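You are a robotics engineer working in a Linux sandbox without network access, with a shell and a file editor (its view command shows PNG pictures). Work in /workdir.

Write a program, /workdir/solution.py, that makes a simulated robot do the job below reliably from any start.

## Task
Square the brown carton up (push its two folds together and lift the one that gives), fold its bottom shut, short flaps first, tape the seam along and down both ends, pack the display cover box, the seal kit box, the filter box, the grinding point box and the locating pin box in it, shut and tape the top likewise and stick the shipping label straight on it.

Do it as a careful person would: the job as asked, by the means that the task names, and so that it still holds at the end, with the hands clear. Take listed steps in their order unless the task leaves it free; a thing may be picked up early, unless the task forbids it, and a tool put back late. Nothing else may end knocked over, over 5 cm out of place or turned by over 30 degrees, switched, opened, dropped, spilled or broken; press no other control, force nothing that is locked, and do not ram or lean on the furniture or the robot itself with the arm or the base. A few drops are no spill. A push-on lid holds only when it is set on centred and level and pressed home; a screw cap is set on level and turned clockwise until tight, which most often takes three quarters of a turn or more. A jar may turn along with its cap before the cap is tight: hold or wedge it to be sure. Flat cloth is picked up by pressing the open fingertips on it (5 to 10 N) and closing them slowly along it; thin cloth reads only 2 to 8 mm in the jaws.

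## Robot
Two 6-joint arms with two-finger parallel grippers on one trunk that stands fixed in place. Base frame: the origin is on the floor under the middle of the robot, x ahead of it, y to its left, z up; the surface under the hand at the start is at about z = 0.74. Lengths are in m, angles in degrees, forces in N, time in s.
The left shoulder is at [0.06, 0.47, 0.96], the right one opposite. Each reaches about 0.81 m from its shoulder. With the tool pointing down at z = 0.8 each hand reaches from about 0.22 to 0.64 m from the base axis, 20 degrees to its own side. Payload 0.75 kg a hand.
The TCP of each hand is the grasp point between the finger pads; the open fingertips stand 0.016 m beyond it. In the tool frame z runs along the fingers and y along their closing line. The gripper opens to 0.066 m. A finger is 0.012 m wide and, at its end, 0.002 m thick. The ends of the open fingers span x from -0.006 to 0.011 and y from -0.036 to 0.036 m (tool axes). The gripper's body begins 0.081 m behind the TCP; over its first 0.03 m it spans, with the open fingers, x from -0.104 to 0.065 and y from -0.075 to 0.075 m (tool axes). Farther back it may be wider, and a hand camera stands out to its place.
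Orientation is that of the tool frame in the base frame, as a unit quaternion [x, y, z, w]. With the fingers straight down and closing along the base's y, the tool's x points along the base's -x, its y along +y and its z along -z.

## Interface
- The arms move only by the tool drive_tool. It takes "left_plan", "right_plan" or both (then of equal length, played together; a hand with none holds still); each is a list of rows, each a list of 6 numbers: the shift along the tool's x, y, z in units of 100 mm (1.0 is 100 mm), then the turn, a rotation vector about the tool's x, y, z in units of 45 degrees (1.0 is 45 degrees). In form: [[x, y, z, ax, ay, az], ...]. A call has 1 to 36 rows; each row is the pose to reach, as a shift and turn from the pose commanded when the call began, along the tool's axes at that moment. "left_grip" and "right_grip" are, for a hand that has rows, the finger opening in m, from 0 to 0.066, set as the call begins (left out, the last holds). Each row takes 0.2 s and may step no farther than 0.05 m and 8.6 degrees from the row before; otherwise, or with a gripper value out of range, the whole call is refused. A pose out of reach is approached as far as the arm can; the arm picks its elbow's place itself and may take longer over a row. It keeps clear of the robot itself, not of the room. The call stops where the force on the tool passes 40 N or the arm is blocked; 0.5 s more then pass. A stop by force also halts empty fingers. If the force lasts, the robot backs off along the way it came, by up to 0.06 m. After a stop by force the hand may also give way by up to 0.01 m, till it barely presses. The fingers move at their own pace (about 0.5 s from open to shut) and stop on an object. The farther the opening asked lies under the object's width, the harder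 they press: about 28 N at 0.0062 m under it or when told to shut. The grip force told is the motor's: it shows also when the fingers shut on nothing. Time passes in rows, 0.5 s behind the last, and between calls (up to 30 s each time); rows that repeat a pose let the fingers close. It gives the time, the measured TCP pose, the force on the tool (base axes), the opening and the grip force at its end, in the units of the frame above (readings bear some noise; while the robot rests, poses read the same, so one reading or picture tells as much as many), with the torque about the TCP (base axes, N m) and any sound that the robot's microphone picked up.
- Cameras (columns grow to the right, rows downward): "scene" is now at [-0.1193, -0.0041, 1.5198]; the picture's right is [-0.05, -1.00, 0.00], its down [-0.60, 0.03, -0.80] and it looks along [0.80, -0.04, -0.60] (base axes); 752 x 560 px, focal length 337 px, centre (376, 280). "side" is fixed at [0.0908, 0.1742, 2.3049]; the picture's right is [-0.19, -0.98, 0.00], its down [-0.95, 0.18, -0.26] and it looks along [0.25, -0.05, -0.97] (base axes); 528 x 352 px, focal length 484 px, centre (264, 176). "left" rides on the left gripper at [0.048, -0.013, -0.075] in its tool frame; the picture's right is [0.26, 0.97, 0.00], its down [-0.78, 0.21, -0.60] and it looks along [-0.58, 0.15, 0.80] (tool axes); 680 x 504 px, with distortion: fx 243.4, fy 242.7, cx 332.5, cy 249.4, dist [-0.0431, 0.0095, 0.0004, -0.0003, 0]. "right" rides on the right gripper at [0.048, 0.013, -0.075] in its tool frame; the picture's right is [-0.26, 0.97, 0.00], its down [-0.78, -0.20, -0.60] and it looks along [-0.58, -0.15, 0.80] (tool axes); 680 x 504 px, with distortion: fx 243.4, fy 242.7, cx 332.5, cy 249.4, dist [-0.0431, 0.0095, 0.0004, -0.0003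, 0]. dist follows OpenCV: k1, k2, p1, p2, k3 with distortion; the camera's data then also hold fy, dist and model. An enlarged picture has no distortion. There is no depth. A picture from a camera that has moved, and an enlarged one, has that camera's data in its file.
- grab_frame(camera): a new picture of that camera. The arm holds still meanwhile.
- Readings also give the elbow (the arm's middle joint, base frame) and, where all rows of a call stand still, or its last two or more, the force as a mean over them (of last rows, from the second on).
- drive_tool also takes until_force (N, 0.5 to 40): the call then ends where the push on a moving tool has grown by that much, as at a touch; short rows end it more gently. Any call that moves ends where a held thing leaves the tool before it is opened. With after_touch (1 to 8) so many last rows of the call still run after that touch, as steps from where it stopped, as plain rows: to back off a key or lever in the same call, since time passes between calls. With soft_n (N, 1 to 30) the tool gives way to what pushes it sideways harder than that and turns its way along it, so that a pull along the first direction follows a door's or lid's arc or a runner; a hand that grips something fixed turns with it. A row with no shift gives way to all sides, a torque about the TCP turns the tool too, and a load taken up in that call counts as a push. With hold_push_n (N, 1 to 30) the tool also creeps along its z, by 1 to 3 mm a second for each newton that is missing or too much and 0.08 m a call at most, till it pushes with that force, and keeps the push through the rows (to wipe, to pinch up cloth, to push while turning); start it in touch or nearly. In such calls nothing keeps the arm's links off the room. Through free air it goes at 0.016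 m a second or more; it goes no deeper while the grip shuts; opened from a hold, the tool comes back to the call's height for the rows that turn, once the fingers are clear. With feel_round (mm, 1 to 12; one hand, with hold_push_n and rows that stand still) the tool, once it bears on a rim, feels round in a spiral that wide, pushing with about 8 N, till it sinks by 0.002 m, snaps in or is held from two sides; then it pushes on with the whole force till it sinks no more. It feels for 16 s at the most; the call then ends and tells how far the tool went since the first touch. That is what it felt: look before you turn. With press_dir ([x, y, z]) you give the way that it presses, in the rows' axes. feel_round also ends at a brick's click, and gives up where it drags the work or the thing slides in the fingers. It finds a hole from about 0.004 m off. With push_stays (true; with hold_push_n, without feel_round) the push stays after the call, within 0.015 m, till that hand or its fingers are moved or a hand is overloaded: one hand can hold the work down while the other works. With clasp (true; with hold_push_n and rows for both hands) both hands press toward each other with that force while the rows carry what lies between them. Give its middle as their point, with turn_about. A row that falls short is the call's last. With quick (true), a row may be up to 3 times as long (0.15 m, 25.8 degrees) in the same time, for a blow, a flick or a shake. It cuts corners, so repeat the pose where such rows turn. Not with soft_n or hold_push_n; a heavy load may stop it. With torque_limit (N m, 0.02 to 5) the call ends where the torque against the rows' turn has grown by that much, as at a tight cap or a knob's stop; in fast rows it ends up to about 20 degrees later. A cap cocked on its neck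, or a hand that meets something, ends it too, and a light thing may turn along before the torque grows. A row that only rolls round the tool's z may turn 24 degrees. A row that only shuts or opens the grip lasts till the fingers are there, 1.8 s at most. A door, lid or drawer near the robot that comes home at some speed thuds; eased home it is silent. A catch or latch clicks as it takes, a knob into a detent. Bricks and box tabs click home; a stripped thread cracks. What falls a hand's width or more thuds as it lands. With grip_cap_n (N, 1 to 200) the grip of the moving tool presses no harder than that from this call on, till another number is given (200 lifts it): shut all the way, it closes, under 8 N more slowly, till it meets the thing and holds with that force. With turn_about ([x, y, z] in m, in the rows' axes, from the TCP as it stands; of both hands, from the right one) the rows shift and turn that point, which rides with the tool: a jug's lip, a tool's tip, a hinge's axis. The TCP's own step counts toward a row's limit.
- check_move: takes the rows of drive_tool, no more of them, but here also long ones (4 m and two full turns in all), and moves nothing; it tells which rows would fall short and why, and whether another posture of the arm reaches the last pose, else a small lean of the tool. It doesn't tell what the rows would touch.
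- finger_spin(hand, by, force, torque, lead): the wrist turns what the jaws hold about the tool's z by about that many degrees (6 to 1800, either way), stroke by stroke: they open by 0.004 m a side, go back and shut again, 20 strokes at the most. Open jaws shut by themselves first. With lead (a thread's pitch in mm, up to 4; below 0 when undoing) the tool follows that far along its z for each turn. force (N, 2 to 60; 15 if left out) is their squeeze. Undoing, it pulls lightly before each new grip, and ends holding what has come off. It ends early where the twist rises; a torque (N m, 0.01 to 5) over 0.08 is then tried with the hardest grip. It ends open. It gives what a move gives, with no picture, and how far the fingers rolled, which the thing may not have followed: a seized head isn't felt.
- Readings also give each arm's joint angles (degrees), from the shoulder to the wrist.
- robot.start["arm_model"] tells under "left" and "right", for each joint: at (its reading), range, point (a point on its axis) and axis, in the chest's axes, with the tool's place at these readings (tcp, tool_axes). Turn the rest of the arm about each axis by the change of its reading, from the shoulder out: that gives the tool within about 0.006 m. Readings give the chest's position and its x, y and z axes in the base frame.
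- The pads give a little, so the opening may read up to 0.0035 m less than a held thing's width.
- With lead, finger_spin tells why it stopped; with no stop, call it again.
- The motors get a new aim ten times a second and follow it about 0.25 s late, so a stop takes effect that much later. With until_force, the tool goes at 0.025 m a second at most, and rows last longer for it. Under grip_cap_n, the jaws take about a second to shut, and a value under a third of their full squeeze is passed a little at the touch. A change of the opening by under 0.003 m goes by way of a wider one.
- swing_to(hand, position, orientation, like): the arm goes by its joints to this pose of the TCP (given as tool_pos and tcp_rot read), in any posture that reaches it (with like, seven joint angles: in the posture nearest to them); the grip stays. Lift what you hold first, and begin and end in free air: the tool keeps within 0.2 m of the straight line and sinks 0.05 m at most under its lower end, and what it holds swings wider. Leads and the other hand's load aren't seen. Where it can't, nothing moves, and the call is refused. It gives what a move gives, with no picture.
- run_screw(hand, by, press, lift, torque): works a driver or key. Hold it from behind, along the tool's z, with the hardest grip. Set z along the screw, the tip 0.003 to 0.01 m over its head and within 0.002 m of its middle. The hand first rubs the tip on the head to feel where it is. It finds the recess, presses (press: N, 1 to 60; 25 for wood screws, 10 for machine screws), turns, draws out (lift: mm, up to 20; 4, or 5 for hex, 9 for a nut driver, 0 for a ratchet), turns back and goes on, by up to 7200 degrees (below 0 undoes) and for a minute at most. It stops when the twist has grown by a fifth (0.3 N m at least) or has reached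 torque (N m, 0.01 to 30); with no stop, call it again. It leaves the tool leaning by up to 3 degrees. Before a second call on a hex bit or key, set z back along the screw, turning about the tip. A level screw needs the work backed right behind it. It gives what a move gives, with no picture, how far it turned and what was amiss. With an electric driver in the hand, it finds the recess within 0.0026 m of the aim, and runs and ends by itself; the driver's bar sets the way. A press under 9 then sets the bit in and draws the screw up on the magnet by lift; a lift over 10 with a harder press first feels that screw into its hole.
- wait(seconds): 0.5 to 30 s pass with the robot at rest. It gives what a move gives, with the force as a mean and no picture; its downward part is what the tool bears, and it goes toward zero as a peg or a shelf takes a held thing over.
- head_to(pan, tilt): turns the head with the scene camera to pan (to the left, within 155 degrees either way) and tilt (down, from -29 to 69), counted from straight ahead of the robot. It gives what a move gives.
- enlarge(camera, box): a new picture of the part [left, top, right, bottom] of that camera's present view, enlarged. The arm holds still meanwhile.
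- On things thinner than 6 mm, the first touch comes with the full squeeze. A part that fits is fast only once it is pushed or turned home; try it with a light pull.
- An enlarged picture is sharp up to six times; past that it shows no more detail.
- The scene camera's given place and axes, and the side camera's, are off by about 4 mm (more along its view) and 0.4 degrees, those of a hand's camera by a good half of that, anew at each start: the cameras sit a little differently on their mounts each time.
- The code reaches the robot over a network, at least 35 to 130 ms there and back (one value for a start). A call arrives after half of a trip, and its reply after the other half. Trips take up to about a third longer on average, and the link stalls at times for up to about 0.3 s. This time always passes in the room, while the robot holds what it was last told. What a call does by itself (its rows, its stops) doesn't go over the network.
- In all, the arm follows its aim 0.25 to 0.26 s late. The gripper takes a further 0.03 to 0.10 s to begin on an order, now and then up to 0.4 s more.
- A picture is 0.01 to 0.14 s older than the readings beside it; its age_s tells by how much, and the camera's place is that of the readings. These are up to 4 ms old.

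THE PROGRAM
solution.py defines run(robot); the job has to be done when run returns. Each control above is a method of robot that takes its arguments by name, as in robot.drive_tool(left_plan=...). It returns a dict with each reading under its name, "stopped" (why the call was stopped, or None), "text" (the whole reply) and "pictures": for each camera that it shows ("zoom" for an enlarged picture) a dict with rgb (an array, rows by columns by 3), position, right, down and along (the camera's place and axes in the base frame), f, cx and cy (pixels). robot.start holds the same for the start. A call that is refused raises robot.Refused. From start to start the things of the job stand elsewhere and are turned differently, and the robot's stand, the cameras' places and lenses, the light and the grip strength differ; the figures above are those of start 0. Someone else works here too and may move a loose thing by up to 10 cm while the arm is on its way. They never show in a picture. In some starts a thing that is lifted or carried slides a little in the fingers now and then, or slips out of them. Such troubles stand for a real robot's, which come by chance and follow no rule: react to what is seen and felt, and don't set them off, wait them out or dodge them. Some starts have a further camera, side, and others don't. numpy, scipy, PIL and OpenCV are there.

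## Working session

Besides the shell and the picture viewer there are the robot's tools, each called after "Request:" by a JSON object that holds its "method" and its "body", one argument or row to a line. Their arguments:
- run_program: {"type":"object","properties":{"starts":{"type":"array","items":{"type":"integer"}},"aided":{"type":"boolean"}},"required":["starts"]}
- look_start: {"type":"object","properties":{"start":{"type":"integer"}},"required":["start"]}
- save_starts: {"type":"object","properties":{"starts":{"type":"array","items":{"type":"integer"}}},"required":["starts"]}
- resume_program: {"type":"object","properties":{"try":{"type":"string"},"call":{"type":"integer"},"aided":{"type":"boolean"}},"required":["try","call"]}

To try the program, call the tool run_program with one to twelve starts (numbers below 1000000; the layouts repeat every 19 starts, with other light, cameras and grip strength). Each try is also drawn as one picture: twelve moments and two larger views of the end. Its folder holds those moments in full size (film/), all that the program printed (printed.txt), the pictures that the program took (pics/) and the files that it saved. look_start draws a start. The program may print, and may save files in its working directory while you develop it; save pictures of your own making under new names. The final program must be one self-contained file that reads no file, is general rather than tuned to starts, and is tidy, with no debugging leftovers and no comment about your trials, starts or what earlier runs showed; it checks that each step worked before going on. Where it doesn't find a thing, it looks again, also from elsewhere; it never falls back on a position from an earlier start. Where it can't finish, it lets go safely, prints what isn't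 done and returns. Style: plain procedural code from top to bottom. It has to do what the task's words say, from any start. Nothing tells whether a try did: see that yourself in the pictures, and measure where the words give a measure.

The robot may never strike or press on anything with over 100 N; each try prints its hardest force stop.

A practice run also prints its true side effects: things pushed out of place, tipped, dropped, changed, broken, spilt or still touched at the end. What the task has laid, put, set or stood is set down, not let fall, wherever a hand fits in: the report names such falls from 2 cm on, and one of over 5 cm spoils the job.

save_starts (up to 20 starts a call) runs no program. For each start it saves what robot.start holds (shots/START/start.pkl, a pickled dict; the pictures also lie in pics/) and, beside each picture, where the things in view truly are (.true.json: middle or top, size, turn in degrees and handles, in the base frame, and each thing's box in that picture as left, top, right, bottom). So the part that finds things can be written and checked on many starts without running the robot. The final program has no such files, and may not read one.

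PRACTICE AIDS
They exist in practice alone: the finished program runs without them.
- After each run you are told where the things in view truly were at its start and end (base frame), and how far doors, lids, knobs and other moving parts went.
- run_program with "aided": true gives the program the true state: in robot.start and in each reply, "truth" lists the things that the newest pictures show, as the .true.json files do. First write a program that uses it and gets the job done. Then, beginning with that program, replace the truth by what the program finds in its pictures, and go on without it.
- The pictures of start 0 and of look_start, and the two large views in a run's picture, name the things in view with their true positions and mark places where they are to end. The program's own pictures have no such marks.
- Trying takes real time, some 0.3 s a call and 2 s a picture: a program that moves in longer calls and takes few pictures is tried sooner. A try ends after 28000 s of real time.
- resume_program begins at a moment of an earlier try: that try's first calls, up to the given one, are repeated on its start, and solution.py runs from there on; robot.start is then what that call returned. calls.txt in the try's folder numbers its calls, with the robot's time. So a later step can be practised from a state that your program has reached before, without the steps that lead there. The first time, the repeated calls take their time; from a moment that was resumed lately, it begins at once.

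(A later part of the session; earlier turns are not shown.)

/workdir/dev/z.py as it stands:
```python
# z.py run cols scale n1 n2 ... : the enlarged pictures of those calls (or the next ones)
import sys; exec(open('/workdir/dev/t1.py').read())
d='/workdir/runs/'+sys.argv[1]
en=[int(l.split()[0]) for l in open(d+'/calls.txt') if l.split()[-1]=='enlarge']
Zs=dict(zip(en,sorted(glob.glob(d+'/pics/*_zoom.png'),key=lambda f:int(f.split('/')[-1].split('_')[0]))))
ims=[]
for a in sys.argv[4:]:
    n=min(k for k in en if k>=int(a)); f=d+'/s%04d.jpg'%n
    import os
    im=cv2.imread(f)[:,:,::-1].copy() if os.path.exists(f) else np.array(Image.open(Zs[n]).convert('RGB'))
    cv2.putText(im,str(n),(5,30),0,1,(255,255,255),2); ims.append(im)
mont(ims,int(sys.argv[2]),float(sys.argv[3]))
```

Request:
{"method": "run_program", "body": {
  "starts": [9,10,13,14,15,16,17,18,7,25],
  "aided": true
}}

```text
start 9: the program ran to its end; ended at 255 s after 187 calls; force stops 0; side effects: none; picture: runs/083_start9/film.png
truly, at the start (base frame, m): brown carton middle [0.365, 0.125, 0.742], turned -90.0 degrees; display cover box middle [0.272, 0.505, 0.752], turned -140.0 degrees; brown carton inside top [0.32, 0.125, 0.818], turned -90.0 degrees; seal kit box middle [0.482, 0.479, 0.752], turned 111.0 degrees; filter box middle [0.377, 0.296, 0.758], turned -62.0 degrees; grinding point box middle [0.383, 0.47, 0.751], turned 166.0 degrees; locating pin box middle [0.348, -0.465, 0.754], turned 28.0 degrees; shipping label middle [0.5, 0.37, 0.815], turned -90.0 degrees; brown carton back bottom flap middle [0.276, -0.025, 0.751], turned to 0.0 degrees (shut 90.0, open 0.0); brown carton back wall middle [0.365, -0.025, 0.751], turned to 178.0 degrees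 (shut 90.0, open 0.0); brown carton front bottom flap middle [0.276, 0.125, 0.742], turned to 0.0 degrees (shut 90.0, open 0.0); label feeder middle [0.526, 0.37, 0.777], turned -90.0 degrees; brown carton left bottom flap middle [0.28, 0.16, 0.748], turned to 0.0 degrees (shut 90.0, open 0.0); brown carton back top flap middle [0.454, -0.025, 0.751], turned to 0.0 degrees (shut 90.0, open 0.0); brown carton left wall middle [0.365, 0.16, 0.748], turned to 2.0 degrees (shut 90.0, open 0.0); brown carton front top flap middle [0.454, 0.125, 0.742], turned to 0.0 degrees (shut 90.0, open 0.0)
truly, at the end (base frame, m): brown carton middle [0.455, 0.146, 0.866], turned -77.0 degrees; display cover box middle [0.272, 0.505, 0.752], turned -140.0 degrees; brown carton inside top [0.53, 0.164, 0.911], turned -77.0 degrees; seal kit box middle [0.482, 0.479, 0.752], turned 111.0 degrees; filter box middle [0.377, 0.296, 0.758], turned -62.0 degrees; grinding point box middle [0.383, 0.47, 0.751], turned 166.0 degrees; locating pin box middle [0.348, -0.465, 0.754], turned 28.0 degrees; shipping label middle [0.5, 0.37, 0.815], turned -90.0 degrees; label feeder middle [0.526, 0.37, 0.777], turned -90.0 degrees; brown carton left wall middle [0.504, 0.27, 0.866], turned to 87.9 degrees (shut 90.0, open 0.0); brown carton left bottom flap middle [0.512, 0.233, 0.913], turned to 89.9 degrees (shut 90.0, open 0.0); red tape gun middle [0.39, -0.279, 0.769], turned 11.0 degrees; brown carton left top flap middle [0.504, 0.269, 0.782], turned to 1.2 degrees (shut 90.0, open 0.0); brown carton front bottom flap middle [0.461, 0.147, 0.955], turned to 8.9 degrees (shut 90.0, open 0.0)
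truly, parts that move: brown carton back bottom flap turns from 90 (shut) to 0 (open) degrees: 0 at the start, 0 to 90.3 on the way, 50.3 at the end; brown carton back wall turns from 90 (shut) to 0 (open) degrees: 178 at the start, 45 to 178 on the way, 92.6 at the end; brown carton front bottom flap turns from 90 (shut) to 0 (open) degrees: 0 at the start, -0.4 to 16.7 on the way, 8.9 at the end; brown carton left bottom flap turns from 90 (shut) to 0 (open) degrees: 0 at the start, 0 to 148.4 on the way, 89.9 at the end; brown carton back top flap turns from 90 (shut) to 0 (open) degrees: 0 at the start, 0 to 14.1 on the way, 1.8 at the end; brown carton left wall turns from 90 (shut) to 0 (open) degrees: 2 at the start, 2 to 135 on the way, 87.9 at the end; brown carton front top flap turns from 90 (shut) to 0 (open) degrees: 0 at the start, -1.1 to 8.9 on the way, 0.3 at the end; brown carton left top flap turns from 90 (shut) to 0 (open) degrees: 0 at the start, -0.9 to 1.3 on the way, 1.2 at the end

start 10: the program ran to its end; ended at 274 s after 208 calls; force stops 0; side effects: none; picture: runs/083_start10/film.png
truly, at the start (base frame, m): brown carton middle [0.452, 0.093, 0.742], turned -97.0 degrees; display cover box middle [0.434, 0.333, 0.752], turned -156.0 degrees; brown carton inside top [0.408, 0.098, 0.818], turned -97.0 degrees; seal kit box middle [0.307, 0.432, 0.752], turned -101.0 degrees; filter box middle [0.448, 0.479, 0.758], turned -98.0 degrees; grinding point box middle [0.291, 0.316, 0.751], turned 115.0 degrees; locating pin box middle [0.354, -0.518, 0.754], turned -25.0 degrees; shipping label middle [0.603, 0.327, 0.815], turned -106.0 degrees; brown carton back bottom flap middle [0.345, -0.045, 0.751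], turned to 0.0 degrees (shut 90.0, open 0.0); brown carton back wall middle [0.433, -0.056, 0.751], turned to 178.0 degrees (shut 90.0, open 0.0); brown carton front bottom flap middle [0.364, 0.104, 0.742], turned to 0.0 degrees (shut 90.0, open 0.0); brown carton left bottom flap middle [0.372, 0.138, 0.748], turned to 0.0 degrees (shut 90.0, open 0.0); brown carton left wall middle [0.456, 0.127, 0.748], turned to 2.0 degrees (shut 90.0, open 0.0); brown carton back top flap middle [0.521, -0.067, 0.751], turned to 0.0 degrees (shut 90.0, open 0.0); brown carton front top flap middle [0.54, 0.081, 0.742], turned to 0.0 degrees (shut 90.0, open 0.0); brown carton left top flap middle [0.541, 0.117, 0.748], turned to 0.0 degrees (shut 90.0, open 0.0)
truly, at the end (base frame, m): brown carton middle [0.359, 0.235, 0.866], turned -106.0 degrees; display cover box middle [0.423, 0.372, 0.752], turned 171.0 degrees; brown carton inside top [0.433, 0.214, 0.911], turned -106.0 degrees; seal kit box middle [0.307, 0.432, 0.752], turned -101.0 degrees; filter box middle [0.448, 0.479, 0.758], turned -98.0 degrees; grinding point box middle [0.291, 0.316, 0.751], turned 115.0 degrees; locating pin box middle [0.354, -0.518, 0.754], turned -25.0 degrees; shipping label middle [0.603, 0.327, 0.815], turned -106.0 degrees; brown carton left wall middle [0.463, 0.319, 0.866], turned to 88.0 degrees (shut 90.0, open 0.0); brown carton left bottom flap middle [0.451, 0.283, 0.914], turned to 89.4 degrees (shut 90.0, open 0.0); brown carton front bottom flap middle [0.365, 0.234, 0.955], turned to 8.8 degrees (shut 90.0, open 0.0); brown carton left top flap middle [0.463, 0.319, 0.782], turned to 1.4 degrees (shut 90.0, open 0.0); red tape gun middle [0.451, -0.341, 0.769], turned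 11.0 degrees; brown carton back bottom flap middle [0.477, 0.197, 0.941], turned to 50.6 degrees (shut 90.0, open 0.0); brown carton front top flap middle [0.36, 0.235, 0.778], turned to 1.4 degrees (shut 90.0, open 0.0); brown carton back wall middle [0.505, 0.188, 0.866], turned to 92.0 degrees (shut 90.0, open 0.0)
truly, parts that move: brown carton back bottom flap turns from 90 (shut) to 0 (open) degrees: 0 at the start, 0 to 90.3 on the way, 50.6 at the end; brown carton back wall turns from 90 (shut) to 0 (open) degrees: 178 at the start, 45 to 178 on the way, 92 at the end; brown carton front bottom flap turns from 90 (shut) to 0 (open) degrees: 0 at the start, 0 to 13 on the way, 8.8 at the end; brown carton left bottom flap turns from 90 (shut) to 0 (open) degrees: 0 at the start, 0 to 148.2 on the way, 89.4 at the end; brown carton left wall turns from 90 (shut) to 0 (open) degrees: 2 at the start, 2 to 135 on the way, 88 at the end; brown carton back top flap turns from 90 (shut) to 0 (open) degrees: 0 at the start, 0 to 14.2 on the way, 2.5 at the end; brown carton front top flap turns from 90 (shut) to 0 (open) degrees: 0 at the start, -0.6 to 9.3 on the way, 1.4 at the end; brown carton left top flap turns from 90 (shut) to 0 (open) degrees: 0 at the start, -0.8 to 1.4 on the way, 1.4 at the end

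start 13: the program ran to its end; ended at 545 s after 374 calls; force stops 0; side effects: none; picture: runs/083_start13/film.png
truly, at the start (base frame, m): brown carton middle [0.465, 0.125, 0.742], turned -90.0 degrees; display cover box middle [0.365, 0.35, 0.752], turned -90.0 degrees; brown carton inside top [0.42, 0.125, 0.818], turned -90.0 degrees; seal kit box middle [0.448, 0.422, 0.752], turned 3.0 degrees; filter box middle [0.468, 0.499, 0.758], turned 61.0 degrees; grinding point box middle [0.48, 0.349, 0.751], turned 47.0 degrees; locating pin box middle [0.341, -0.442, 0.754], turned 92.0 degrees; shipping label middle [0.6, 0.37, 0.815], turned -90.0 degrees; brown carton back bottom flap middle [0.376, -0.025, 0.751], turned to 0.0 degrees (shut 90.0, open 0.0); label feeder middle [0.626, 0.37, 0.777], turned -90.0 degrees; brown carton back wall middle [0.465, -0.025, 0.751], turned to 178.0 degrees (shut 90.0, open 0.0); brown carton front bottom flap middle [0.376, 0.125, 0.742], turned to 0.0 degrees (shut 90.0, open 0.0); brown carton left bottom flap middle [0.38, 0.16, 0.748], turned to 0.0 degrees (shut 90.0, open 0.0); brown carton left wall middle [0.465, 0.16, 0.748], turned to 2.0 degrees (shut 90.0, open 0.0); brown carton left top flap middle [0.55, 0.16, 0.748], turned to 0.0 degrees (shut 90.0, open 0.0); brown carton back top flap middle [0.554, -0.025, 0.751], turned to 0.0 degrees (shut 90.0, open 0.0)
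truly, at the end (base frame, m): brown carton middle [0.268, -0.019, 0.866], turned -33.0 degrees; display cover box middle [0.365, 0.35, 0.752], turned -90.0 degrees; seal kit box middle [0.448, 0.422, 0.752], turned 3.0 degrees; filter box middle [0.468, 0.499, 0.758], turned 61.0 degrees; grinding point box middle [0.48, 0.349, 0.751], turned 47.0 degrees; locating pin box middle [0.341, -0.442, 0.754], turned 92.0 degrees; shipping label middle [0.6, 0.37, 0.815], turned -90.0 degrees; label feeder middle [0.626, 0.37, 0.777], turned -90.0 degrees; red tape gun middle [0.495, -0.272, 0.769], turned 14.0 degrees
truly, parts that move: brown carton back bottom flap turns from 90 (shut) to 0 (open) degrees: 0 at the start, 0 to 90.3 on the way, 53.1 at the end; brown carton back wall turns from 90 (shut) to 0 (open) degrees: 178 at the start, 45 to 178 on the way, 87.6 at the end; brown carton front bottom flap turns from 90 (shut) to 0 (open) degrees: 0 at the start, -0.8 to 90.4 on the way, 42.6 at the end; brown carton left bottom flap turns from 90 (shut) to 0 (open) degrees: 0 at the start, 0 to 149 on the way, 89.9 at the end; brown carton left wall turns from 90 (shut) to 0 (open) degrees: 2 at the start, 2 to 135 on the way, 92.4 at the end; brown carton left top flap turns from 90 (shut) to 0 (open) degrees: 0 at the start, 0 to 0 on the way, -0 at the end; brown carton back top flap turns from 90 (shut) to 0 (open) degrees: 0 at the start, -3.2 to 13.6 on the way, 0.6 at the end; brown carton front top flap turns from 90 (shut) to 0 (open) degrees: 0 at the start, -2.5 to 5.2 on the way, 1.2 at the end

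start 14: the program ran to its end; ended at 239 s after 184 calls; force stops 0; side effects: none; picture: runs/083_start14/film.png
truly, at the start (base frame, m): brown carton middle [0.465, 0.125, 0.742], turned -90.0 degrees; display cover box middle [0.48, 0.433, 0.752], turned -44.0 degrees; brown carton inside top [0.42, 0.125, 0.818], turned -90.0 degrees; seal kit box middle [0.522, 0.284, 0.752], turned -87.0 degrees; filter box middle [0.339, 0.564, 0.758], turned 50.0 degrees; grinding point box middle [0.378, 0.313, 0.751], turned 41.0 degrees; locating pin box middle [0.401, -0.451, 0.754], turned -22.0 degrees; shipping label middle [0.6, 0.37, 0.815], turned -90.0 degrees; brown carton back bottom flap middle [0.376, -0.025, 0.751], turned to 0.0 degrees (shut 90.0, open 0.0); brown carton front bottom flap middle [0.376, 0.125, 0.742], turned to 0.0 degrees (shut 90.0, open 0.0); brown carton left bottom flap middle [0.38, 0.16, 0.748], turned to 0.0 degrees (shut 90.0, open 0.0); brown carton back wall middle [0.465, -0.025, 0.751], turned to 178.0 degrees (shut 90.0, open 0.0); brown carton left wall middle [0.465, 0.16, 0.748], turned to 2.0 degrees (shut 90.0, open 0.0); brown carton back top flap middle [0.554, -0.025, 0.751], turned to 0.0 degrees (shut 90.0, open 0.0); brown carton front top flap middle [0.554, 0.125, 0.742], turned to 0.0 degrees (shut 90.0, open 0.0); brown carton left top flap middle [0.55, 0.16, 0.748], turned to 0.0 degrees (shut 90.0, open 0.0)
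truly, at the end (base frame, m): brown carton middle [0.361, 0.237, 0.888], turned -115.0 degrees; display cover box middle [0.48, 0.433, 0.752], turned -44.0 degrees; brown carton inside top [0.436, 0.203, 0.92], turned -115.0 degrees; seal kit box middle [0.549, 0.306, 0.752], turned -67.0 degrees; filter box middle [0.339, 0.564, 0.758], turned 50.0 degrees; grinding point box middle [0.378, 0.313, 0.751], turned 41.0 degrees; locating pin box middle [0.401, -0.451, 0.754], turned -22.0 degrees; shipping label middle [0.6, 0.37, 0.815], turned -90.0 degrees; brown carton left wall middle [0.476, 0.304, 0.876], turned to 87.4 degrees (shut 90.0, open 0.0); brown carton left bottom flap middle [0.465, 0.267, 0.923], turned to 89.9 degrees (shut 90.0, open 0.0); brown carton front bottom flap middle [0.378, 0.23, 0.974], turned to 8.0 degrees (shut 90.0, open 0.0); brown carton left top flap middle [0.465, 0.309, 0.792], turned to 0.6 degrees (shut 90.0, open 0.0); brown carton front top flap middle [0.35, 0.243, 0.8], turned to 1.2 degrees (shut 90.0, open 0.0); red tape gun middle [0.489, -0.276, 0.769], turned 10.0 degrees; label feeder middle [0.626, 0.37, 0.777], turned -90.0 degrees; brown carton back bottom flap middle [0.483, 0.174, 0.946], turned to 44.7 degrees (shut 90.0, open 0.0)
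truly, parts that move: brown carton back bottom flap turns from 90 (shut) to 0 (open) degrees: 0 at the start, 0 to 90.3 on the way, 44.7 at the end; brown carton front bottom flap turns from 90 (shut) to 0 (open) degrees: 0 at the start, 0 to 10.9 on the way, 8 at the end; brown carton left bottom flap turns from 90 (shut) to 0 (open) degrees: 0 at the start, 0 to 148.4 on the way, 89.9 at the end; brown carton back wall turns from 90 (shut) to 0 (open) degrees: 178 at the start, 45 to 178 on the way, 92.6 at the end; brown carton left wall turns from 90 (shut) to 0 (open) degrees: 2 at the start, 2 to 135 on the way, 87.4 at the end; brown carton back top flap turns from 90 (shut) to 0 (open) degrees: 0 at the start, 0 to 11.5 on the way, 0.5 at the end; brown carton front top flap turns from 90 (shut) to 0 (open) degrees: 0 at the start, -0.3 to 9.1 on the way, 1.2 at the end; brown carton left top flap turns from 90 (shut) to 0 (open) degrees: 0 at the start, -2.8 to 0.6 on the way, 0.6 at the end

start 15: the program ran to its end; ended at 313 s after 215 calls; force stops 1, the hardest at 40 N; side effects: none; picture: runs/083_start15/film.png
truly, at the start (base frame, m): brown carton middle [0.446, 0.079, 0.742], turned -81.0 degrees; display cover box middle [0.379, 0.319, 0.752], turned 9.0 degrees; brown carton inside top [0.402, 0.072, 0.818], turned -81.0 degrees; seal kit box middle [0.481, 0.312, 0.752], turned -176.0 degrees; filter box middle [0.471, 0.428, 0.758], turned 67.0 degrees; grinding point box middle [0.415, 0.546, 0.751], turned -83.0 degrees; locating pin box middle [0.383, -0.492, 0.754], turned -99.0 degrees; shipping label middle [0.609, 0.33, 0.815], turned -70.0 degrees; brown carton back bottom flap middle [0.382, -0.083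, 0.751], turned to 0.0 degrees (shut 90.0, open 0.0); brown carton front bottom flap middle [0.358, 0.065, 0.742], turned to 0.0 degrees (shut 90.0, open 0.0); brown carton back wall middle [0.47, -0.069, 0.751], turned to 178.0 degrees (shut 90.0, open 0.0); brown carton left bottom flap middle [0.356, 0.1, 0.748], turned to 0.0 degrees (shut 90.0, open 0.0); brown carton left wall middle [0.44, 0.114, 0.748], turned to 2.0 degrees (shut 90.0, open 0.0); brown carton back top flap middle [0.558, -0.054, 0.751], turned to 0.0 degrees (shut 90.0, open 0.0); brown carton front top flap middle [0.533, 0.094, 0.742], turned to 0.0 degrees (shut 90.0, open 0.0); brown carton left top flap middle [0.524, 0.128, 0.748], turned to 0.0 degrees (shut 90.0, open 0.0)
truly, at the end (base frame, m): brown carton middle [0.437, -0.01, 0.866], turned -1.0 degrees; display cover box middle [0.379, 0.319, 0.752], turned 9.0 degrees; brown carton inside top [0.439, 0.067, 0.911], turned -1.0 degrees; seal kit box middle [0.481, 0.312, 0.752], turned -176.0 degrees; filter box middle [0.471, 0.428, 0.758], turned 67.0 degrees; grinding point box middle [0.415, 0.546, 0.751], turned -83.0 degrees; locating pin box middle [0.383, -0.492, 0.754], turned -99.0 degrees; shipping label middle [0.609, 0.33, 0.815], turned -70.0 degrees; red tape gun middle [0.495, -0.309, 0.769], turned -17.0 degrees; label feeder middle [0.633, 0.339, 0.777], turned -70.0 degrees
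truly, parts that move: brown carton back bottom flap turns from 90 (shut) to 0 (open) degrees: 0 at the start, 0 to 90.3 on the way, 51.4 at the end; brown carton front bottom flap turns from 90 (shut) to 0 (open) degrees: 0 at the start, -0.6 to 10.8 on the way, 6.8 at the end; brown carton back wall turns from 90 (shut) to 0 (open) degrees: 178 at the start, 45 to 178 on the way, 92.4 at the end; brown carton left bottom flap turns from 90 (shut) to 0 (open) degrees: 0 at the start, 0 to 148.2 on the way, 90 at the end; brown carton left wall turns from 90 (shut) to 0 (open) degrees: 2 at the start, 2 to 135 on the way, 87.6 at the end; brown carton back top flap turns from 90 (shut) to 0 (open) degrees: 0 at the start, 0 to 4.3 on the way, 3.6 at the end; brown carton front top flap turns from 90 (shut) to 0 (open) degrees: 0 at the start, -2.4 to 9.9 on the way, -0.3 at the end; brown carton left top flap turns from 90 (shut) to 0 (open) degrees: 0 at the start, -1.4 to 0 on the way, -1.2 at the end

start 16: the program ran to its end; ended at 237 s after 184 calls; force stops 0; side effects: none; picture: runs/083_start16/film.png
truly, at the start (base frame, m): brown carton middle [0.358, 0.083, 0.742], turned -92.0 degrees; display cover box middle [0.354, 0.332, 0.752], turned -74.0 degrees; brown carton inside top [0.313, 0.084, 0.818], turned -92.0 degrees; seal kit box middle [0.46, 0.492, 0.752], turned -147.0 degrees; filter box middle [0.48, 0.368, 0.758], turned 174.0 degrees; grinding point box middle [0.339, 0.46, 0.751], turned -42.0 degrees; locating pin box middle [0.304, -0.471, 0.754], turned 162.0 degrees; shipping label middle [0.611, 0.327, 0.815], turned -80.0 degrees; brown carton front bottom flap middle [0.269, 0.086, 0.742], turned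 to 0.0 degrees (shut 90.0, open 0.0); brown carton back bottom flap middle [0.264, -0.064, 0.751], turned to 0.0 degrees (shut 90.0, open 0.0); brown carton left bottom flap middle [0.274, 0.121, 0.748], turned to 0.0 degrees (shut 90.0, open 0.0); brown carton back wall middle [0.353, -0.067, 0.751], turned to 178.0 degrees (shut 90.0, open 0.0); brown carton left wall middle [0.359, 0.118, 0.748], turned to 2.0 degrees (shut 90.0, open 0.0); brown carton front top flap middle [0.447, 0.08, 0.742], turned to 0.0 degrees (shut 90.0, open 0.0); brown carton left top flap middle [0.444, 0.115, 0.748], turned to 0.0 degrees (shut 90.0, open 0.0); brown carton back top flap middle [0.442, -0.07, 0.751], turned to 0.0 degrees (shut 90.0, open 0.0)
truly, at the end (base frame, m): brown carton middle [0.416, 0.215, 0.89], turned -88.0 degrees; display cover box middle [0.354, 0.332, 0.752], turned -74.0 degrees; brown carton inside top [0.497, 0.218, 0.925], turned -88.0 degrees; seal kit box middle [0.46, 0.492, 0.752], turned -147.0 degrees; filter box middle [0.48, 0.368, 0.758], turned 174.0 degrees; grinding point box middle [0.339, 0.46, 0.751], turned -42.0 degrees; locating pin box middle [0.304, -0.471, 0.754], turned 162.0 degrees; shipping label middle [0.611, 0.327, 0.818], turned -80.0 degrees; brown carton left wall middle [0.489, 0.326, 0.879], turned to 87.5 degrees (shut 90.0, open 0.0); brown carton left bottom flap middle [0.494, 0.288, 0.926], turned to 90.1 degrees (shut 90.0, open 0.0); brown carton left top flap middle [0.478, 0.324, 0.795], turned to 0.9 degrees (shut 90.0, open 0.0); brown carton front bottom flap middle [0.432, 0.217, 0.977], turned to 8.4 degrees (shut 90.0, open 0.0); red tape gun middle [0.476, -0.307, 0.769], turned -1.0 degrees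; brown carton back bottom flap middle [0.55, 0.214, 0.951], turned to 47.3 degrees (shut 90.0, open 0.0); brown carton front top flap middle [0.405, 0.214, 0.802], turned to 0.4 degrees (shut 90.0, open 0.0); brown carton back wall middle [0.568, 0.213, 0.871], turned to 92.5 degrees (shut 90.0, open 0.0)
truly, parts that move: brown carton front bottom flap turns from 90 (shut) to 0 (open) degrees: 0 at the start, -0.1 to 13.6 on the way, 8.4 at the end; brown carton back bottom flap turns from 90 (shut) to 0 (open) degrees: 0 at the start, 0 to 90.3 on the way, 47.3 at the end; brown carton left bottom flap turns from 90 (shut) to 0 (open) degrees: 0 at the start, 0 to 148.8 on the way, 90.1 at the end; brown carton back wall turns from 90 (shut) to 0 (open) degrees: 178 at the start, 45 to 178 on the way, 92.5 at the end; brown carton left wall turns from 90 (shut) to 0 (open) degrees: 2 at the start, 2 to 135 on the way, 87.5 at the end; brown carton front top flap turns from 90 (shut) to 0 (open) degrees: 0 at the start, -0.2 to 9.9 on the way, 0.4 at the end; brown carton left top flap turns from 90 (shut) to 0 (open) degrees: 0 at the start, -2 to 0.9 on the way, 0.9 at the end; brown carton back top flap turns from 90 (shut) to 0 (open) degrees: 0 at the start, 0 to 13.5 on the way, 0.6 at the end

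start 17: the program ran to its end; ended at 143 s after 120 calls; force stops 0; side effects: none; picture: runs/083_start17/film.png
truly, at the start (base frame, m): brown carton middle [0.437, 0.112, 0.742], turned -87.0 degrees; display cover box middle [0.492, 0.309, 0.752], turned -161.0 degrees; brown carton inside top [0.392, 0.109, 0.818], turned -87.0 degrees; seal kit box middle [0.536, 0.424, 0.752], turned 140.0 degrees; filter box middle [0.518, 0.53, 0.758], turned -127.0 degrees; grinding point box middle [0.382, 0.364, 0.751], turned -30.0 degrees; locating pin box middle [0.553, -0.531, 0.754], turned -135.0 degrees; shipping label middle [0.683, 0.262, 0.815], turned -69.0 degrees; brown carton back bottom flap middle [0.356, -0.043, 0.751], turned to 0.0 degrees (shut 90.0, open 0.0); brown carton back wall middle [0.444, -0.038, 0.751], turned to 178.0 degrees (shut 90.0, open 0.0); brown carton left bottom flap middle [0.35, 0.142, 0.748], turned to 0.0 degrees (shut 90.0, open 0.0); brown carton front bottom flap middle [0.348, 0.107, 0.742], turned to 0.0 degrees (shut 90.0, open 0.0); brown carton left wall middle [0.435, 0.147, 0.748], turned to 2.0 degrees (shut 90.0, open 0.0); brown carton back top flap middle [0.533, -0.034, 0.751], turned to 0.0 degrees (shut 90.0, open 0.0); brown carton left top flap middle [0.52, 0.151, 0.748], turned to 0.0 degrees (shut 90.0, open 0.0); brown carton front top flap middle [0.525, 0.116, 0.742], turned to 0.0 degrees (shut 90.0, open 0.0)
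truly, at the end (base frame, m): brown carton middle [0.421, 0.109, 0.742], turned -101.0 degrees; display cover box middle [0.492, 0.309, 0.752], turned -161.0 degrees; brown carton inside top [0.377, 0.118, 0.818], turned -101.0 degrees; seal kit box middle [0.536, 0.424, 0.752], turned 140.0 degrees; filter box middle [0.518, 0.53, 0.758], turned -127.0 degrees; grinding point box middle [0.382, 0.364, 0.751], turned -30.0 degrees; locating pin box middle [0.553, -0.531, 0.754], turned -135.0 degrees; shipping label middle [0.683, 0.262, 0.815], turned -69.0 degrees; brown carton left bottom flap middle [0.352, 0.199, 0.81], turned to -0.0 degrees (shut 90.0, open 0.0); brown carton left wall middle [0.435, 0.183, 0.81], turned to 60.3 degrees (shut 90.0, open 0.0); red tape gun middle [0.616, -0.333, 0.769], turned 18.0 degrees
truly, parts that move: brown carton back bottom flap turns from 90 (shut) to 0 (open) degrees: 0 at the start, 0 to 0.1 on the way, 0.1 at the end; brown carton back wall turns from 90 (shut) to 0 (open) degrees: 178 at the start, 45 to 178 on the way, 119.7 at the end; brown carton left bottom flap turns from 90 (shut) to 0 (open) degrees: 0 at the start, 0 to 0 on the way, -0 at the end; brown carton front bottom flap turns from 90 (shut) to 0 (open) degrees: 0 at the start, 0 to 0.7 on the way, 0.7 at the end; brown carton left wall turns from 90 (shut) to 0 (open) degrees: 2 at the start, 2 to 135 on the way, 60.3 at the end; brown carton back top flap turns from 90 (shut) to 0 (open) degrees: 0 at the start, 0 to 0 on the way, 0 at the end; brown carton left top flap turns from 90 (shut) to 0 (open) degrees: 0 at the start, 0 to 0 on the way, -0 at the end; brown carton front top flap turns from 90 (shut) to 0 (open) degrees: 0 at the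 start, 0 to 0.8 on the way, 0.8 at the end

start 18: the program ran to its end; ended at 567 s after 414 calls; force stops 0; side effects: none; picture: runs/083_start18/film.png
truly, at the start (base frame, m): brown carton middle [0.459, 0.122, 0.742], turned -94.0 degrees; display cover box middle [0.423, 0.344, 0.752], turned -42.0 degrees; brown carton inside top [0.415, 0.125, 0.818], turned -94.0 degrees; seal kit box middle [0.579, 0.313, 0.752], turned -53.0 degrees; filter box middle [0.486, 0.58, 0.758], turned -156.0 degrees; grinding point box middle [0.403, 0.455, 0.751], turned -161.0 degrees; locating pin box middle [0.458, -0.461, 0.754], turned -55.0 degrees; shipping label middle [0.715, 0.374, 0.815], turned -121.0 degrees; brown carton back bottom flap middle [0.36, -0.022, 0.751], turned to 0.0 degrees (shut 90.0, open 0.0); brown carton front bottom flap middle [0.37, 0.128, 0.742], turned to 0.0 degrees (shut 90.0, open 0.0); brown carton back wall middle [0.449, -0.028, 0.751], turned to 178.0 degrees (shut 90.0, open 0.0); brown carton left bottom flap middle [0.377, 0.163, 0.748], turned to 0.0 degrees (shut 90.0, open 0.0); brown carton left wall middle [0.462, 0.157, 0.748], turned to 2.0 degrees (shut 90.0, open 0.0); brown carton back top flap middle [0.537, -0.034, 0.751], turned to 0.0 degrees (shut 90.0, open 0.0); brown carton front top flap middle [0.548, 0.115, 0.742], turned to 0.0 degrees (shut 90.0, open 0.0); brown carton left top flap middle [0.546, 0.151, 0.748], turned to 0.0 degrees (shut 90.0, open 0.0)
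truly, at the end (base frame, m): brown carton middle [0.385, -0.063, 0.792], turned 156.0 degrees; display cover box middle [0.416, 0.006, 0.757], turned -116.0 degrees; brown carton inside top [0.416, 0.008, 0.748], turned 156.0 degrees; seal kit box middle [0.48, -0.003, 0.76], turned -115.0 degrees; filter box middle [0.427, 0.042, 0.787], turned -115.0 degrees; grinding point box middle [0.361, 0.047, 0.758], turned 66.0 degrees; locating pin box middle [0.405, -0.025, 0.783], turned -22.0 degrees; shipping label middle [0.715, 0.374, 0.815], turned -121.0 degrees
truly, parts that move: brown carton back bottom flap turns from 90 (shut) to 0 (open) degrees: 0 at the start, 0 to 90.3 on the way, 90 at the end; brown carton front bottom flap turns from 90 (shut) to 0 (open) degrees: 0 at the start, -11.7 to 90.4 on the way, 90 at the end; brown carton back wall turns from 90 (shut) to 0 (open) degrees: 178 at the start, 45 to 178 on the way, 92.1 at the end; brown carton left bottom flap turns from 90 (shut) to 0 (open) degrees: 0 at the start, 0 to 148.7 on the way, 89.7 at the end; brown carton left wall turns from 90 (shut) to 0 (open) degrees: 2 at the start, 2 to 135 on the way, 87.9 at the end; brown carton back top flap turns from 90 (shut) to 0 (open) degrees: 0 at the start, -117.8 to 90.3 on the way, 42.2 at the end; brown carton front top flap turns from 90 (shut) to 0 (open) degrees: 0 at the start, -116.9 to 90.5 on the way, 43.4 at the end; brown carton left top flap turns from 90 (shut) to 0 (open) degrees: 0 at the start, 0 to 150.9 on the way, 91.6 at the end

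start 7: the program ran to its end; ended at 691 s after 498 calls; force stops 0; side effects: none; picture: runs/083_start7/film.png
truly, at the start (base frame, m): brown carton middle [0.371, 0.109, 0.742], turned -76.0 degrees; display cover box middle [0.329, 0.358, 0.752], turned 135.0 degrees; brown carton inside top [0.327, 0.098, 0.818], turned -76.0 degrees; seal kit box middle [0.508, 0.529, 0.752], turned 23.0 degrees; filter box middle [0.439, 0.35, 0.758], turned -18.0 degrees; grinding point box middle [0.332, 0.599, 0.751], turned -13.0 degrees; locating pin box middle [0.335, -0.425, 0.754], turned 119.0 degrees; shipping label middle [0.614, 0.334, 0.815], turned -80.0 degrees; brown carton front bottom flap middle [0.284, 0.087, 0.742], turned to 0.0 degrees (shut 90.0, open 0.0); brown carton back bottom flap middle [0.321, -0.058, 0.751], turned to 0.0 degrees (shut 90.0, open 0.0); brown carton left bottom flap middle [0.28, 0.122, 0.748], turned to 0.0 degrees (shut 90.0, open 0.0); brown carton back wall middle [0.407, -0.037, 0.751], turned to 178.0 degrees (shut 90.0, open 0.0); brown carton left wall middle [0.362, 0.143, 0.748], turned to 2.0 degrees (shut 90.0, open 0.0); brown carton front top flap middle [0.457, 0.13, 0.742], turned to 0.0 degrees (shut 90.0, open 0.0); brown carton back top flap middle [0.493, -0.015, 0.751], turned to 0.0 degrees (shut 90.0, open 0.0); brown carton left top flap middle [0.444, 0.164, 0.748], turned to 0.0 degrees (shut 90.0, open 0.0)
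truly, at the end (base frame, m): brown carton middle [0.351, -0.061, 0.792], turned 158.0 degrees; display cover box middle [0.385, 0.011, 0.755], turned 68.0 degrees; brown carton inside top [0.38, 0.01, 0.748], turned 158.0 degrees; seal kit box middle [0.451, -0.001, 0.76], turned -22.0 degrees; filter box middle [0.399, 0.042, 0.785], turned -112.0 degrees; grinding point box middle [0.327, 0.05, 0.758], turned -112.0 degrees; locating pin box middle [0.374, -0.018, 0.781], turned 161.0 degrees; shipping label middle [0.393, 0.042, 0.845], turned -112.0 degrees; red tape gun middle [0.453, -0.273, 0.769], turned 8.0 degrees; label feeder middle [0.639, 0.338, 0.777], turned -80.0 degrees
truly, parts that move: brown carton front bottom flap turns from 90 (shut) to 0 (open) degrees: 0 at the start, -0.7 to 90.3 on the way, 90 at the end; brown carton back bottom flap turns from 90 (shut) to 0 (open) degrees: 0 at the start, 0 to 90.3 on the way, 90 at the end; brown carton left bottom flap turns from 90 (shut) to 0 (open) degrees: 0 at the start, 0 to 148.5 on the way, 89.7 at the end; brown carton back wall turns from 90 (shut) to 0 (open) degrees: 178 at the start, 45 to 178 on the way, 88 at the end; brown carton left wall turns from 90 (shut) to 0 (open) degrees: 2 at the start, 2 to 135 on the way, 92 at the end; brown carton front top flap turns from 90 (shut) to 0 (open) degrees: 0 at the start, -118.7 to 90.4 on the way, 90.2 at the end; brown carton back top flap turns from 90 (shut) to 0 (open) degrees: 0 at the start, -118.7 to 90.4 on the way, 90.3 at the end; brown carton left top flap turns from 90 (shut) to 0 (open) degrees: 0 at the start, 0 to 150.4 on the way, 91.1 at the end

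start 25: the program ran to its end; ended at 256 s after 189 calls; force stops 0; side effects: none; picture: runs/083_start25/film.png
truly, at the start (base frame, m): brown carton middle [0.465, 0.125, 0.742], turned -90.0 degrees; display cover box middle [0.365, 0.35, 0.752], turned -90.0 degrees; brown carton inside top [0.42, 0.125, 0.818], turned -90.0 degrees; seal kit box middle [0.402, 0.515, 0.752], turned 23.0 degrees; filter box middle [0.654, 0.24, 0.758], turned 138.0 degrees; grinding point box middle [0.444, 0.39, 0.751], turned 73.0 degrees; locating pin box middle [0.373, -0.477, 0.754], turned 142.0 degrees; shipping label middle [0.6, 0.37, 0.815], turned -90.0 degrees; brown carton back bottom flap middle [0.376, -0.025, 0.751], turned to 0.0 degrees (shut 90.0, open 0.0); brown carton front bottom flap middle [0.376, 0.125, 0.742], turned to 0.0 degrees (shut 90.0, open 0.0); brown carton back wall middle [0.465, -0.025, 0.751], turned to 178.0 degrees (shut 90.0, open 0.0); brown carton left bottom flap middle [0.38, 0.16, 0.748], turned to 0.0 degrees (shut 90.0, open 0.0); brown carton left wall middle [0.465, 0.16, 0.748], turned to 2.0 degrees (shut 90.0, open 0.0); brown carton back top flap middle [0.554, -0.025, 0.751], turned to 0.0 degrees (shut 90.0, open 0.0); brown carton front top flap middle [0.554, 0.125, 0.742], turned to 0.0 degrees (shut 90.0, open 0.0); brown carton left top flap middle [0.55, 0.16, 0.748], turned to 0.0 degrees (shut 90.0, open 0.0)
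truly, at the end (base frame, m): brown carton middle [0.467, 0.165, 0.866], turned -77.0 degrees; display cover box middle [0.365, 0.35, 0.752], turned -90.0 degrees; brown carton inside top [0.541, 0.183, 0.911], turned -77.0 degrees; seal kit box middle [0.402, 0.515, 0.752], turned 23.0 degrees; filter box middle [0.654, 0.24, 0.758], turned 138.0 degrees; grinding point box middle [0.444, 0.39, 0.751], turned 73.0 degrees; locating pin box middle [0.373, -0.477, 0.754], turned 142.0 degrees; shipping label middle [0.6, 0.37, 0.815], turned -90.0 degrees; brown carton left wall middle [0.517, 0.29, 0.866], turned to 88.3 degrees (shut 90.0, open 0.0); brown carton left bottom flap middle [0.524, 0.252, 0.914], turned to 89.4 degrees (shut 90.0, open 0.0); brown carton left top flap middle [0.517, 0.289, 0.782], turned to 0.2 degrees (shut 90.0, open 0.0); label feeder middle [0.626, 0.37, 0.777], turned -90.0 degrees; brown carton front bottom flap middle [0.471, 0.166, 0.955], turned to 7.2 degrees (shut 90.0, open 0.0); red tape gun middle [0.489, -0.276, 0.769], turned 10.0 degrees; brown carton back bottom flap middle [0.588, 0.189, 0.941], turned to 50.8 degrees (shut 90.0, open 0.0)
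truly, parts that move: brown carton back bottom flap turns from 90 (shut) to 0 (open) degrees: 0 at the start, 0 to 90.3 on the way, 50.8 at the end; brown carton front bottom flap turns from 90 (shut) to 0 (open) degrees: 0 at the start, 0 to 11.3 on the way, 7.2 at the end; brown carton back wall turns from 90 (shut) to 0 (open) degrees: 178 at the start, 45 to 178 on the way, 92.3 at the end; brown carton left bottom flap turns from 90 (shut) to 0 (open) degrees: 0 at the start, 0 to 147.6 on the way, 89.4 at the end; brown carton left wall turns from 90 (shut) to 0 (open) degrees: 2 at the start, 2 to 135 on the way, 88.3 at the end; brown carton back top flap turns from 90 (shut) to 0 (open) degrees: 0 at the start, 0 to 13.3 on the way, 1.2 at the end; brown carton front top flap turns from 90 (shut) to 0 (open) degrees: 0 at the start, -2.6 to 9.4 on the way, 1.1 at the end; brown carton left top flap turns from 90 (shut) to 0 (open) degrees: 0 at the start, -2.5 to 0.2 on the way, 0.2 at the end
```

```bash
cd /workdir; for s in 9 10 7 13 18; do echo == $s; grep -m1 -A6 "^right l" runs/083_start$s/log.txt | cut -c1-135; done; python3 dev/z.py 083_start9 3 0.7 132 134 136
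```

```text
== 9
right l tip [0.457 0.07  0.905] err [35. 30. -6.] rot [ 1.3 -0.9  4.1] F [-2. 14.  1.] w 0.0 q [31. 35. 77. 48. 60. -2.]
right r tip [ 0.374 -0.072  0.917] err [ -1. -13.  -6.] rot [-1.2  1.   0.2] F [-10. -16.  14.] w 0.0 q [35. 24. 93. 51. 58. -6.]
 C=([0.373, -0.064, 0.866], -27.0, 90) Fbf=1.5 Ftf=-1.1 bbf=0.0 btf=1.6 bw=92.6 lbf=90.0 rbf=89.7 rw=87.4
STOP 139 drive_tool stopped in row 18 (left hand): the arm was blocked; the commanded pose is now the measured one
  SHORT 139 ['stopped in row 18 (left hand): the arm was blocked; the commanded pose is now the measured one']
90 l tip [0.47  0.052 0.959] err [0. 0. 0.] rot [0. 0. 0.] F [0. 3. 0.] w 0.0 q [32. 32. 71. 46. 61.  7.]
90 r tip [ 0.373 -0.079  0.897] err [ -2. -20. -26.] rot [-3.6  1.7  0.6] F [-2. -3.  0.] w 0.0 q [35. 26. 94. 49. 58. -6.]
== 10
right l tip [0.457 0.07  0.907] err [31. 31. -4.] rot [ 0.8 -0.7  4.1] F [-1. 15.  1.] w 0.0 q [30. 36. 75. 48. 63. -4.]
right r tip [ 0.373 -0.068  0.918] err [ -1. -11.  -5.] rot [-0.8  0.9  0. ] F [ -9. -16.  16.] w 0.0 q [36. 23. 95. 52. 55. -5.]
 C=([0.372, -0.063, 0.866], -28.0, 91) Fbf=1.5 Ftf=-0.6 bbf=0.0 btf=14.2 bw=92.6 lbf=89.9 rbf=90.5 rw=87.4
STOP 160 drive_tool stopped in row 18 (left hand): the arm was blocked (hand on something outside); the commanded pose is now the measu
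  SHORT 160 ['stopped in row 18 (left hand): the arm was blocked (hand on something outside); the commanded pose is now the measured on
90 l tip [0.472 0.053 0.96 ] err [0. 0. 0.] rot [0. 0. 0.] F [3. 2. 0.] w 0.0 q [31. 34. 68. 46. 64.  5.]
90 r tip [ 0.373 -0.075  0.896] err [ -1. -17. -26.] rot [-3.2  1.5  0.3] F [-2. -3.  1.] w 0.0 q [36. 25. 96. 50. 54. -5.]
== 7
right l tip [0.437 0.061 0.909] err [21. 16. -2.] rot [ 0.4 -0.5  2.5] F [2. 6. 1.] w 0.0 q [33. 32. 82. 50. 58. -2.]
right r tip [ 0.38  -0.061  0.922] err [ 7. -6. -0.] rot [ 0.2 -0.3 -0.8] F [ 2. -4. 12.] w 0.0 q [36. 25. 91. 52. 58. -7.]
 C=([0.366, -0.079, 0.866], -21.0, 90) Fbf=87.0 bbf=0.0 btf=0.1 bw=92.6 lbf=90.1 lw=87.4 rbf=89.7 rw=87.4
90 l tip [0.403 0.002 0.92 ] err [ 9.  8. -3.] rot [0.3 0.1 1. ] F [ 4.  3. 11.] w 0.0 q [40. 34. 77. 48. 56.  5.]
90 r tip [ 0.379 -0.062  0.921] err [ 6. -7. -2.] rot [-0.4 -0.  -0.7] F [ 0. -6. 11.] w 0.0 q [36. 25. 91. 51. 59. -6.]
 C=([0.366, -0.08, 0.866], -21.0, 90) Fbf=90.2 Ftf=3.1 bbf=90.3 btf=0.3 bw=92.6 lbf=90.0 lw=87.4 rbf=90.0
match [  0.3943  -0.0104 -21.4785   3.4499  89.9899  89.9958  90.338   89.8858] 0.225
== 13
right l tip [0.441 0.068 0.909] err [25. 24. -3.] rot [ 1.  -0.9  3.1] F [-2. 10.  1.] w 0.0 q [32. 32. 82. 49. 58. -3.]
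right r tip [ 0.379 -0.064  0.932] err [ 7. -8. 10.] rot [ 0.7 -0.3 -0.8] F [ -4. -10.  18.] w 0.0 q [35. 24. 91. 52. 59. -7.]
 C=([0.367, -0.075, 0.866], -22.0, 91) Fbf=61.8 bbf=0.0 btf=12.3 bw=92.6 lbf=90.4 lw=87.4 rbf=89.7 rw=87.4
90 l tip [0.404 0.002 0.922] err [10.  9. -0.] rot [ 0.  -0.4  1.5] F [ 6.  0. 15.] w 0.0 q [40. 33. 77. 48. 56.  5.]
90 r tip [ 0.379 -0.064  0.924] err [ 7. -7.  1.] rot [-0.1 -0.4 -0.8] F [-0. -5. 13.] w 0.0 q [36. 25. 91. 51. 58. -7.]
 C=([0.366, -0.075, 0.866], -22.0, 90) Fbf=79.4 Ftf=2.8 bbf=90.3 btf=2.4 bw=92.6 lbf=90.3 ltf=-0.0 lw=87.4
match [  0.4022  -0.0066 -29.9024   2.7608  90.0816  90.0019  89.9698  90.2309] 0.12
== 18
right l tip [0.483 0.069 0.907] err [25. 28. -4.] rot [ 1.  -0.5  3. ] F [-2. 11.  1.] w 0.0 q [29. 40. 67. 46. 66. -1.]
right r tip [ 0.418 -0.066  0.936] err [ 8. -9. 13.] rot [ 0.8 -0.5 -1.4] F [ -4. -10.  21.] w 0.0 q [33. 28. 84. 50. 61. -4.]
 C=([0.415, -0.075, 0.866], -22.0, 91) Fbf=35.6 bbf=0.1 btf=14.6 bw=92.6 lbf=90.2 lw=87.4 rbf=89.9 rw=87.4
90 l tip [ 0.438 -0.003  0.913] err [  5.   6. -10.] rot [0.7 0.3 0.6] F [2. 1. 8.] w 0.0 q [38. 42. 62. 46. 64.  6.]
90 r tip [ 0.408 -0.066  0.906] err [ -1.  -8. -17.] rot [-2.1  0.9  0.4] F [-1. -2.  2.] w 0.0 q [34. 30. 85. 49. 60. -4.]
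 C=([0.417, -0.064, 0.866], -21.0, 90) Fbf=20.8 Ftf=1.2 bbf=90.3 bw=91.8 lbf=90.0 lw=88.2 rbf=90.0 rw=88.2
match [  0.4158  -0.0083 -35.1732   9.7498  90.0009  90.035   89.9397  90.1446] 0.053
```

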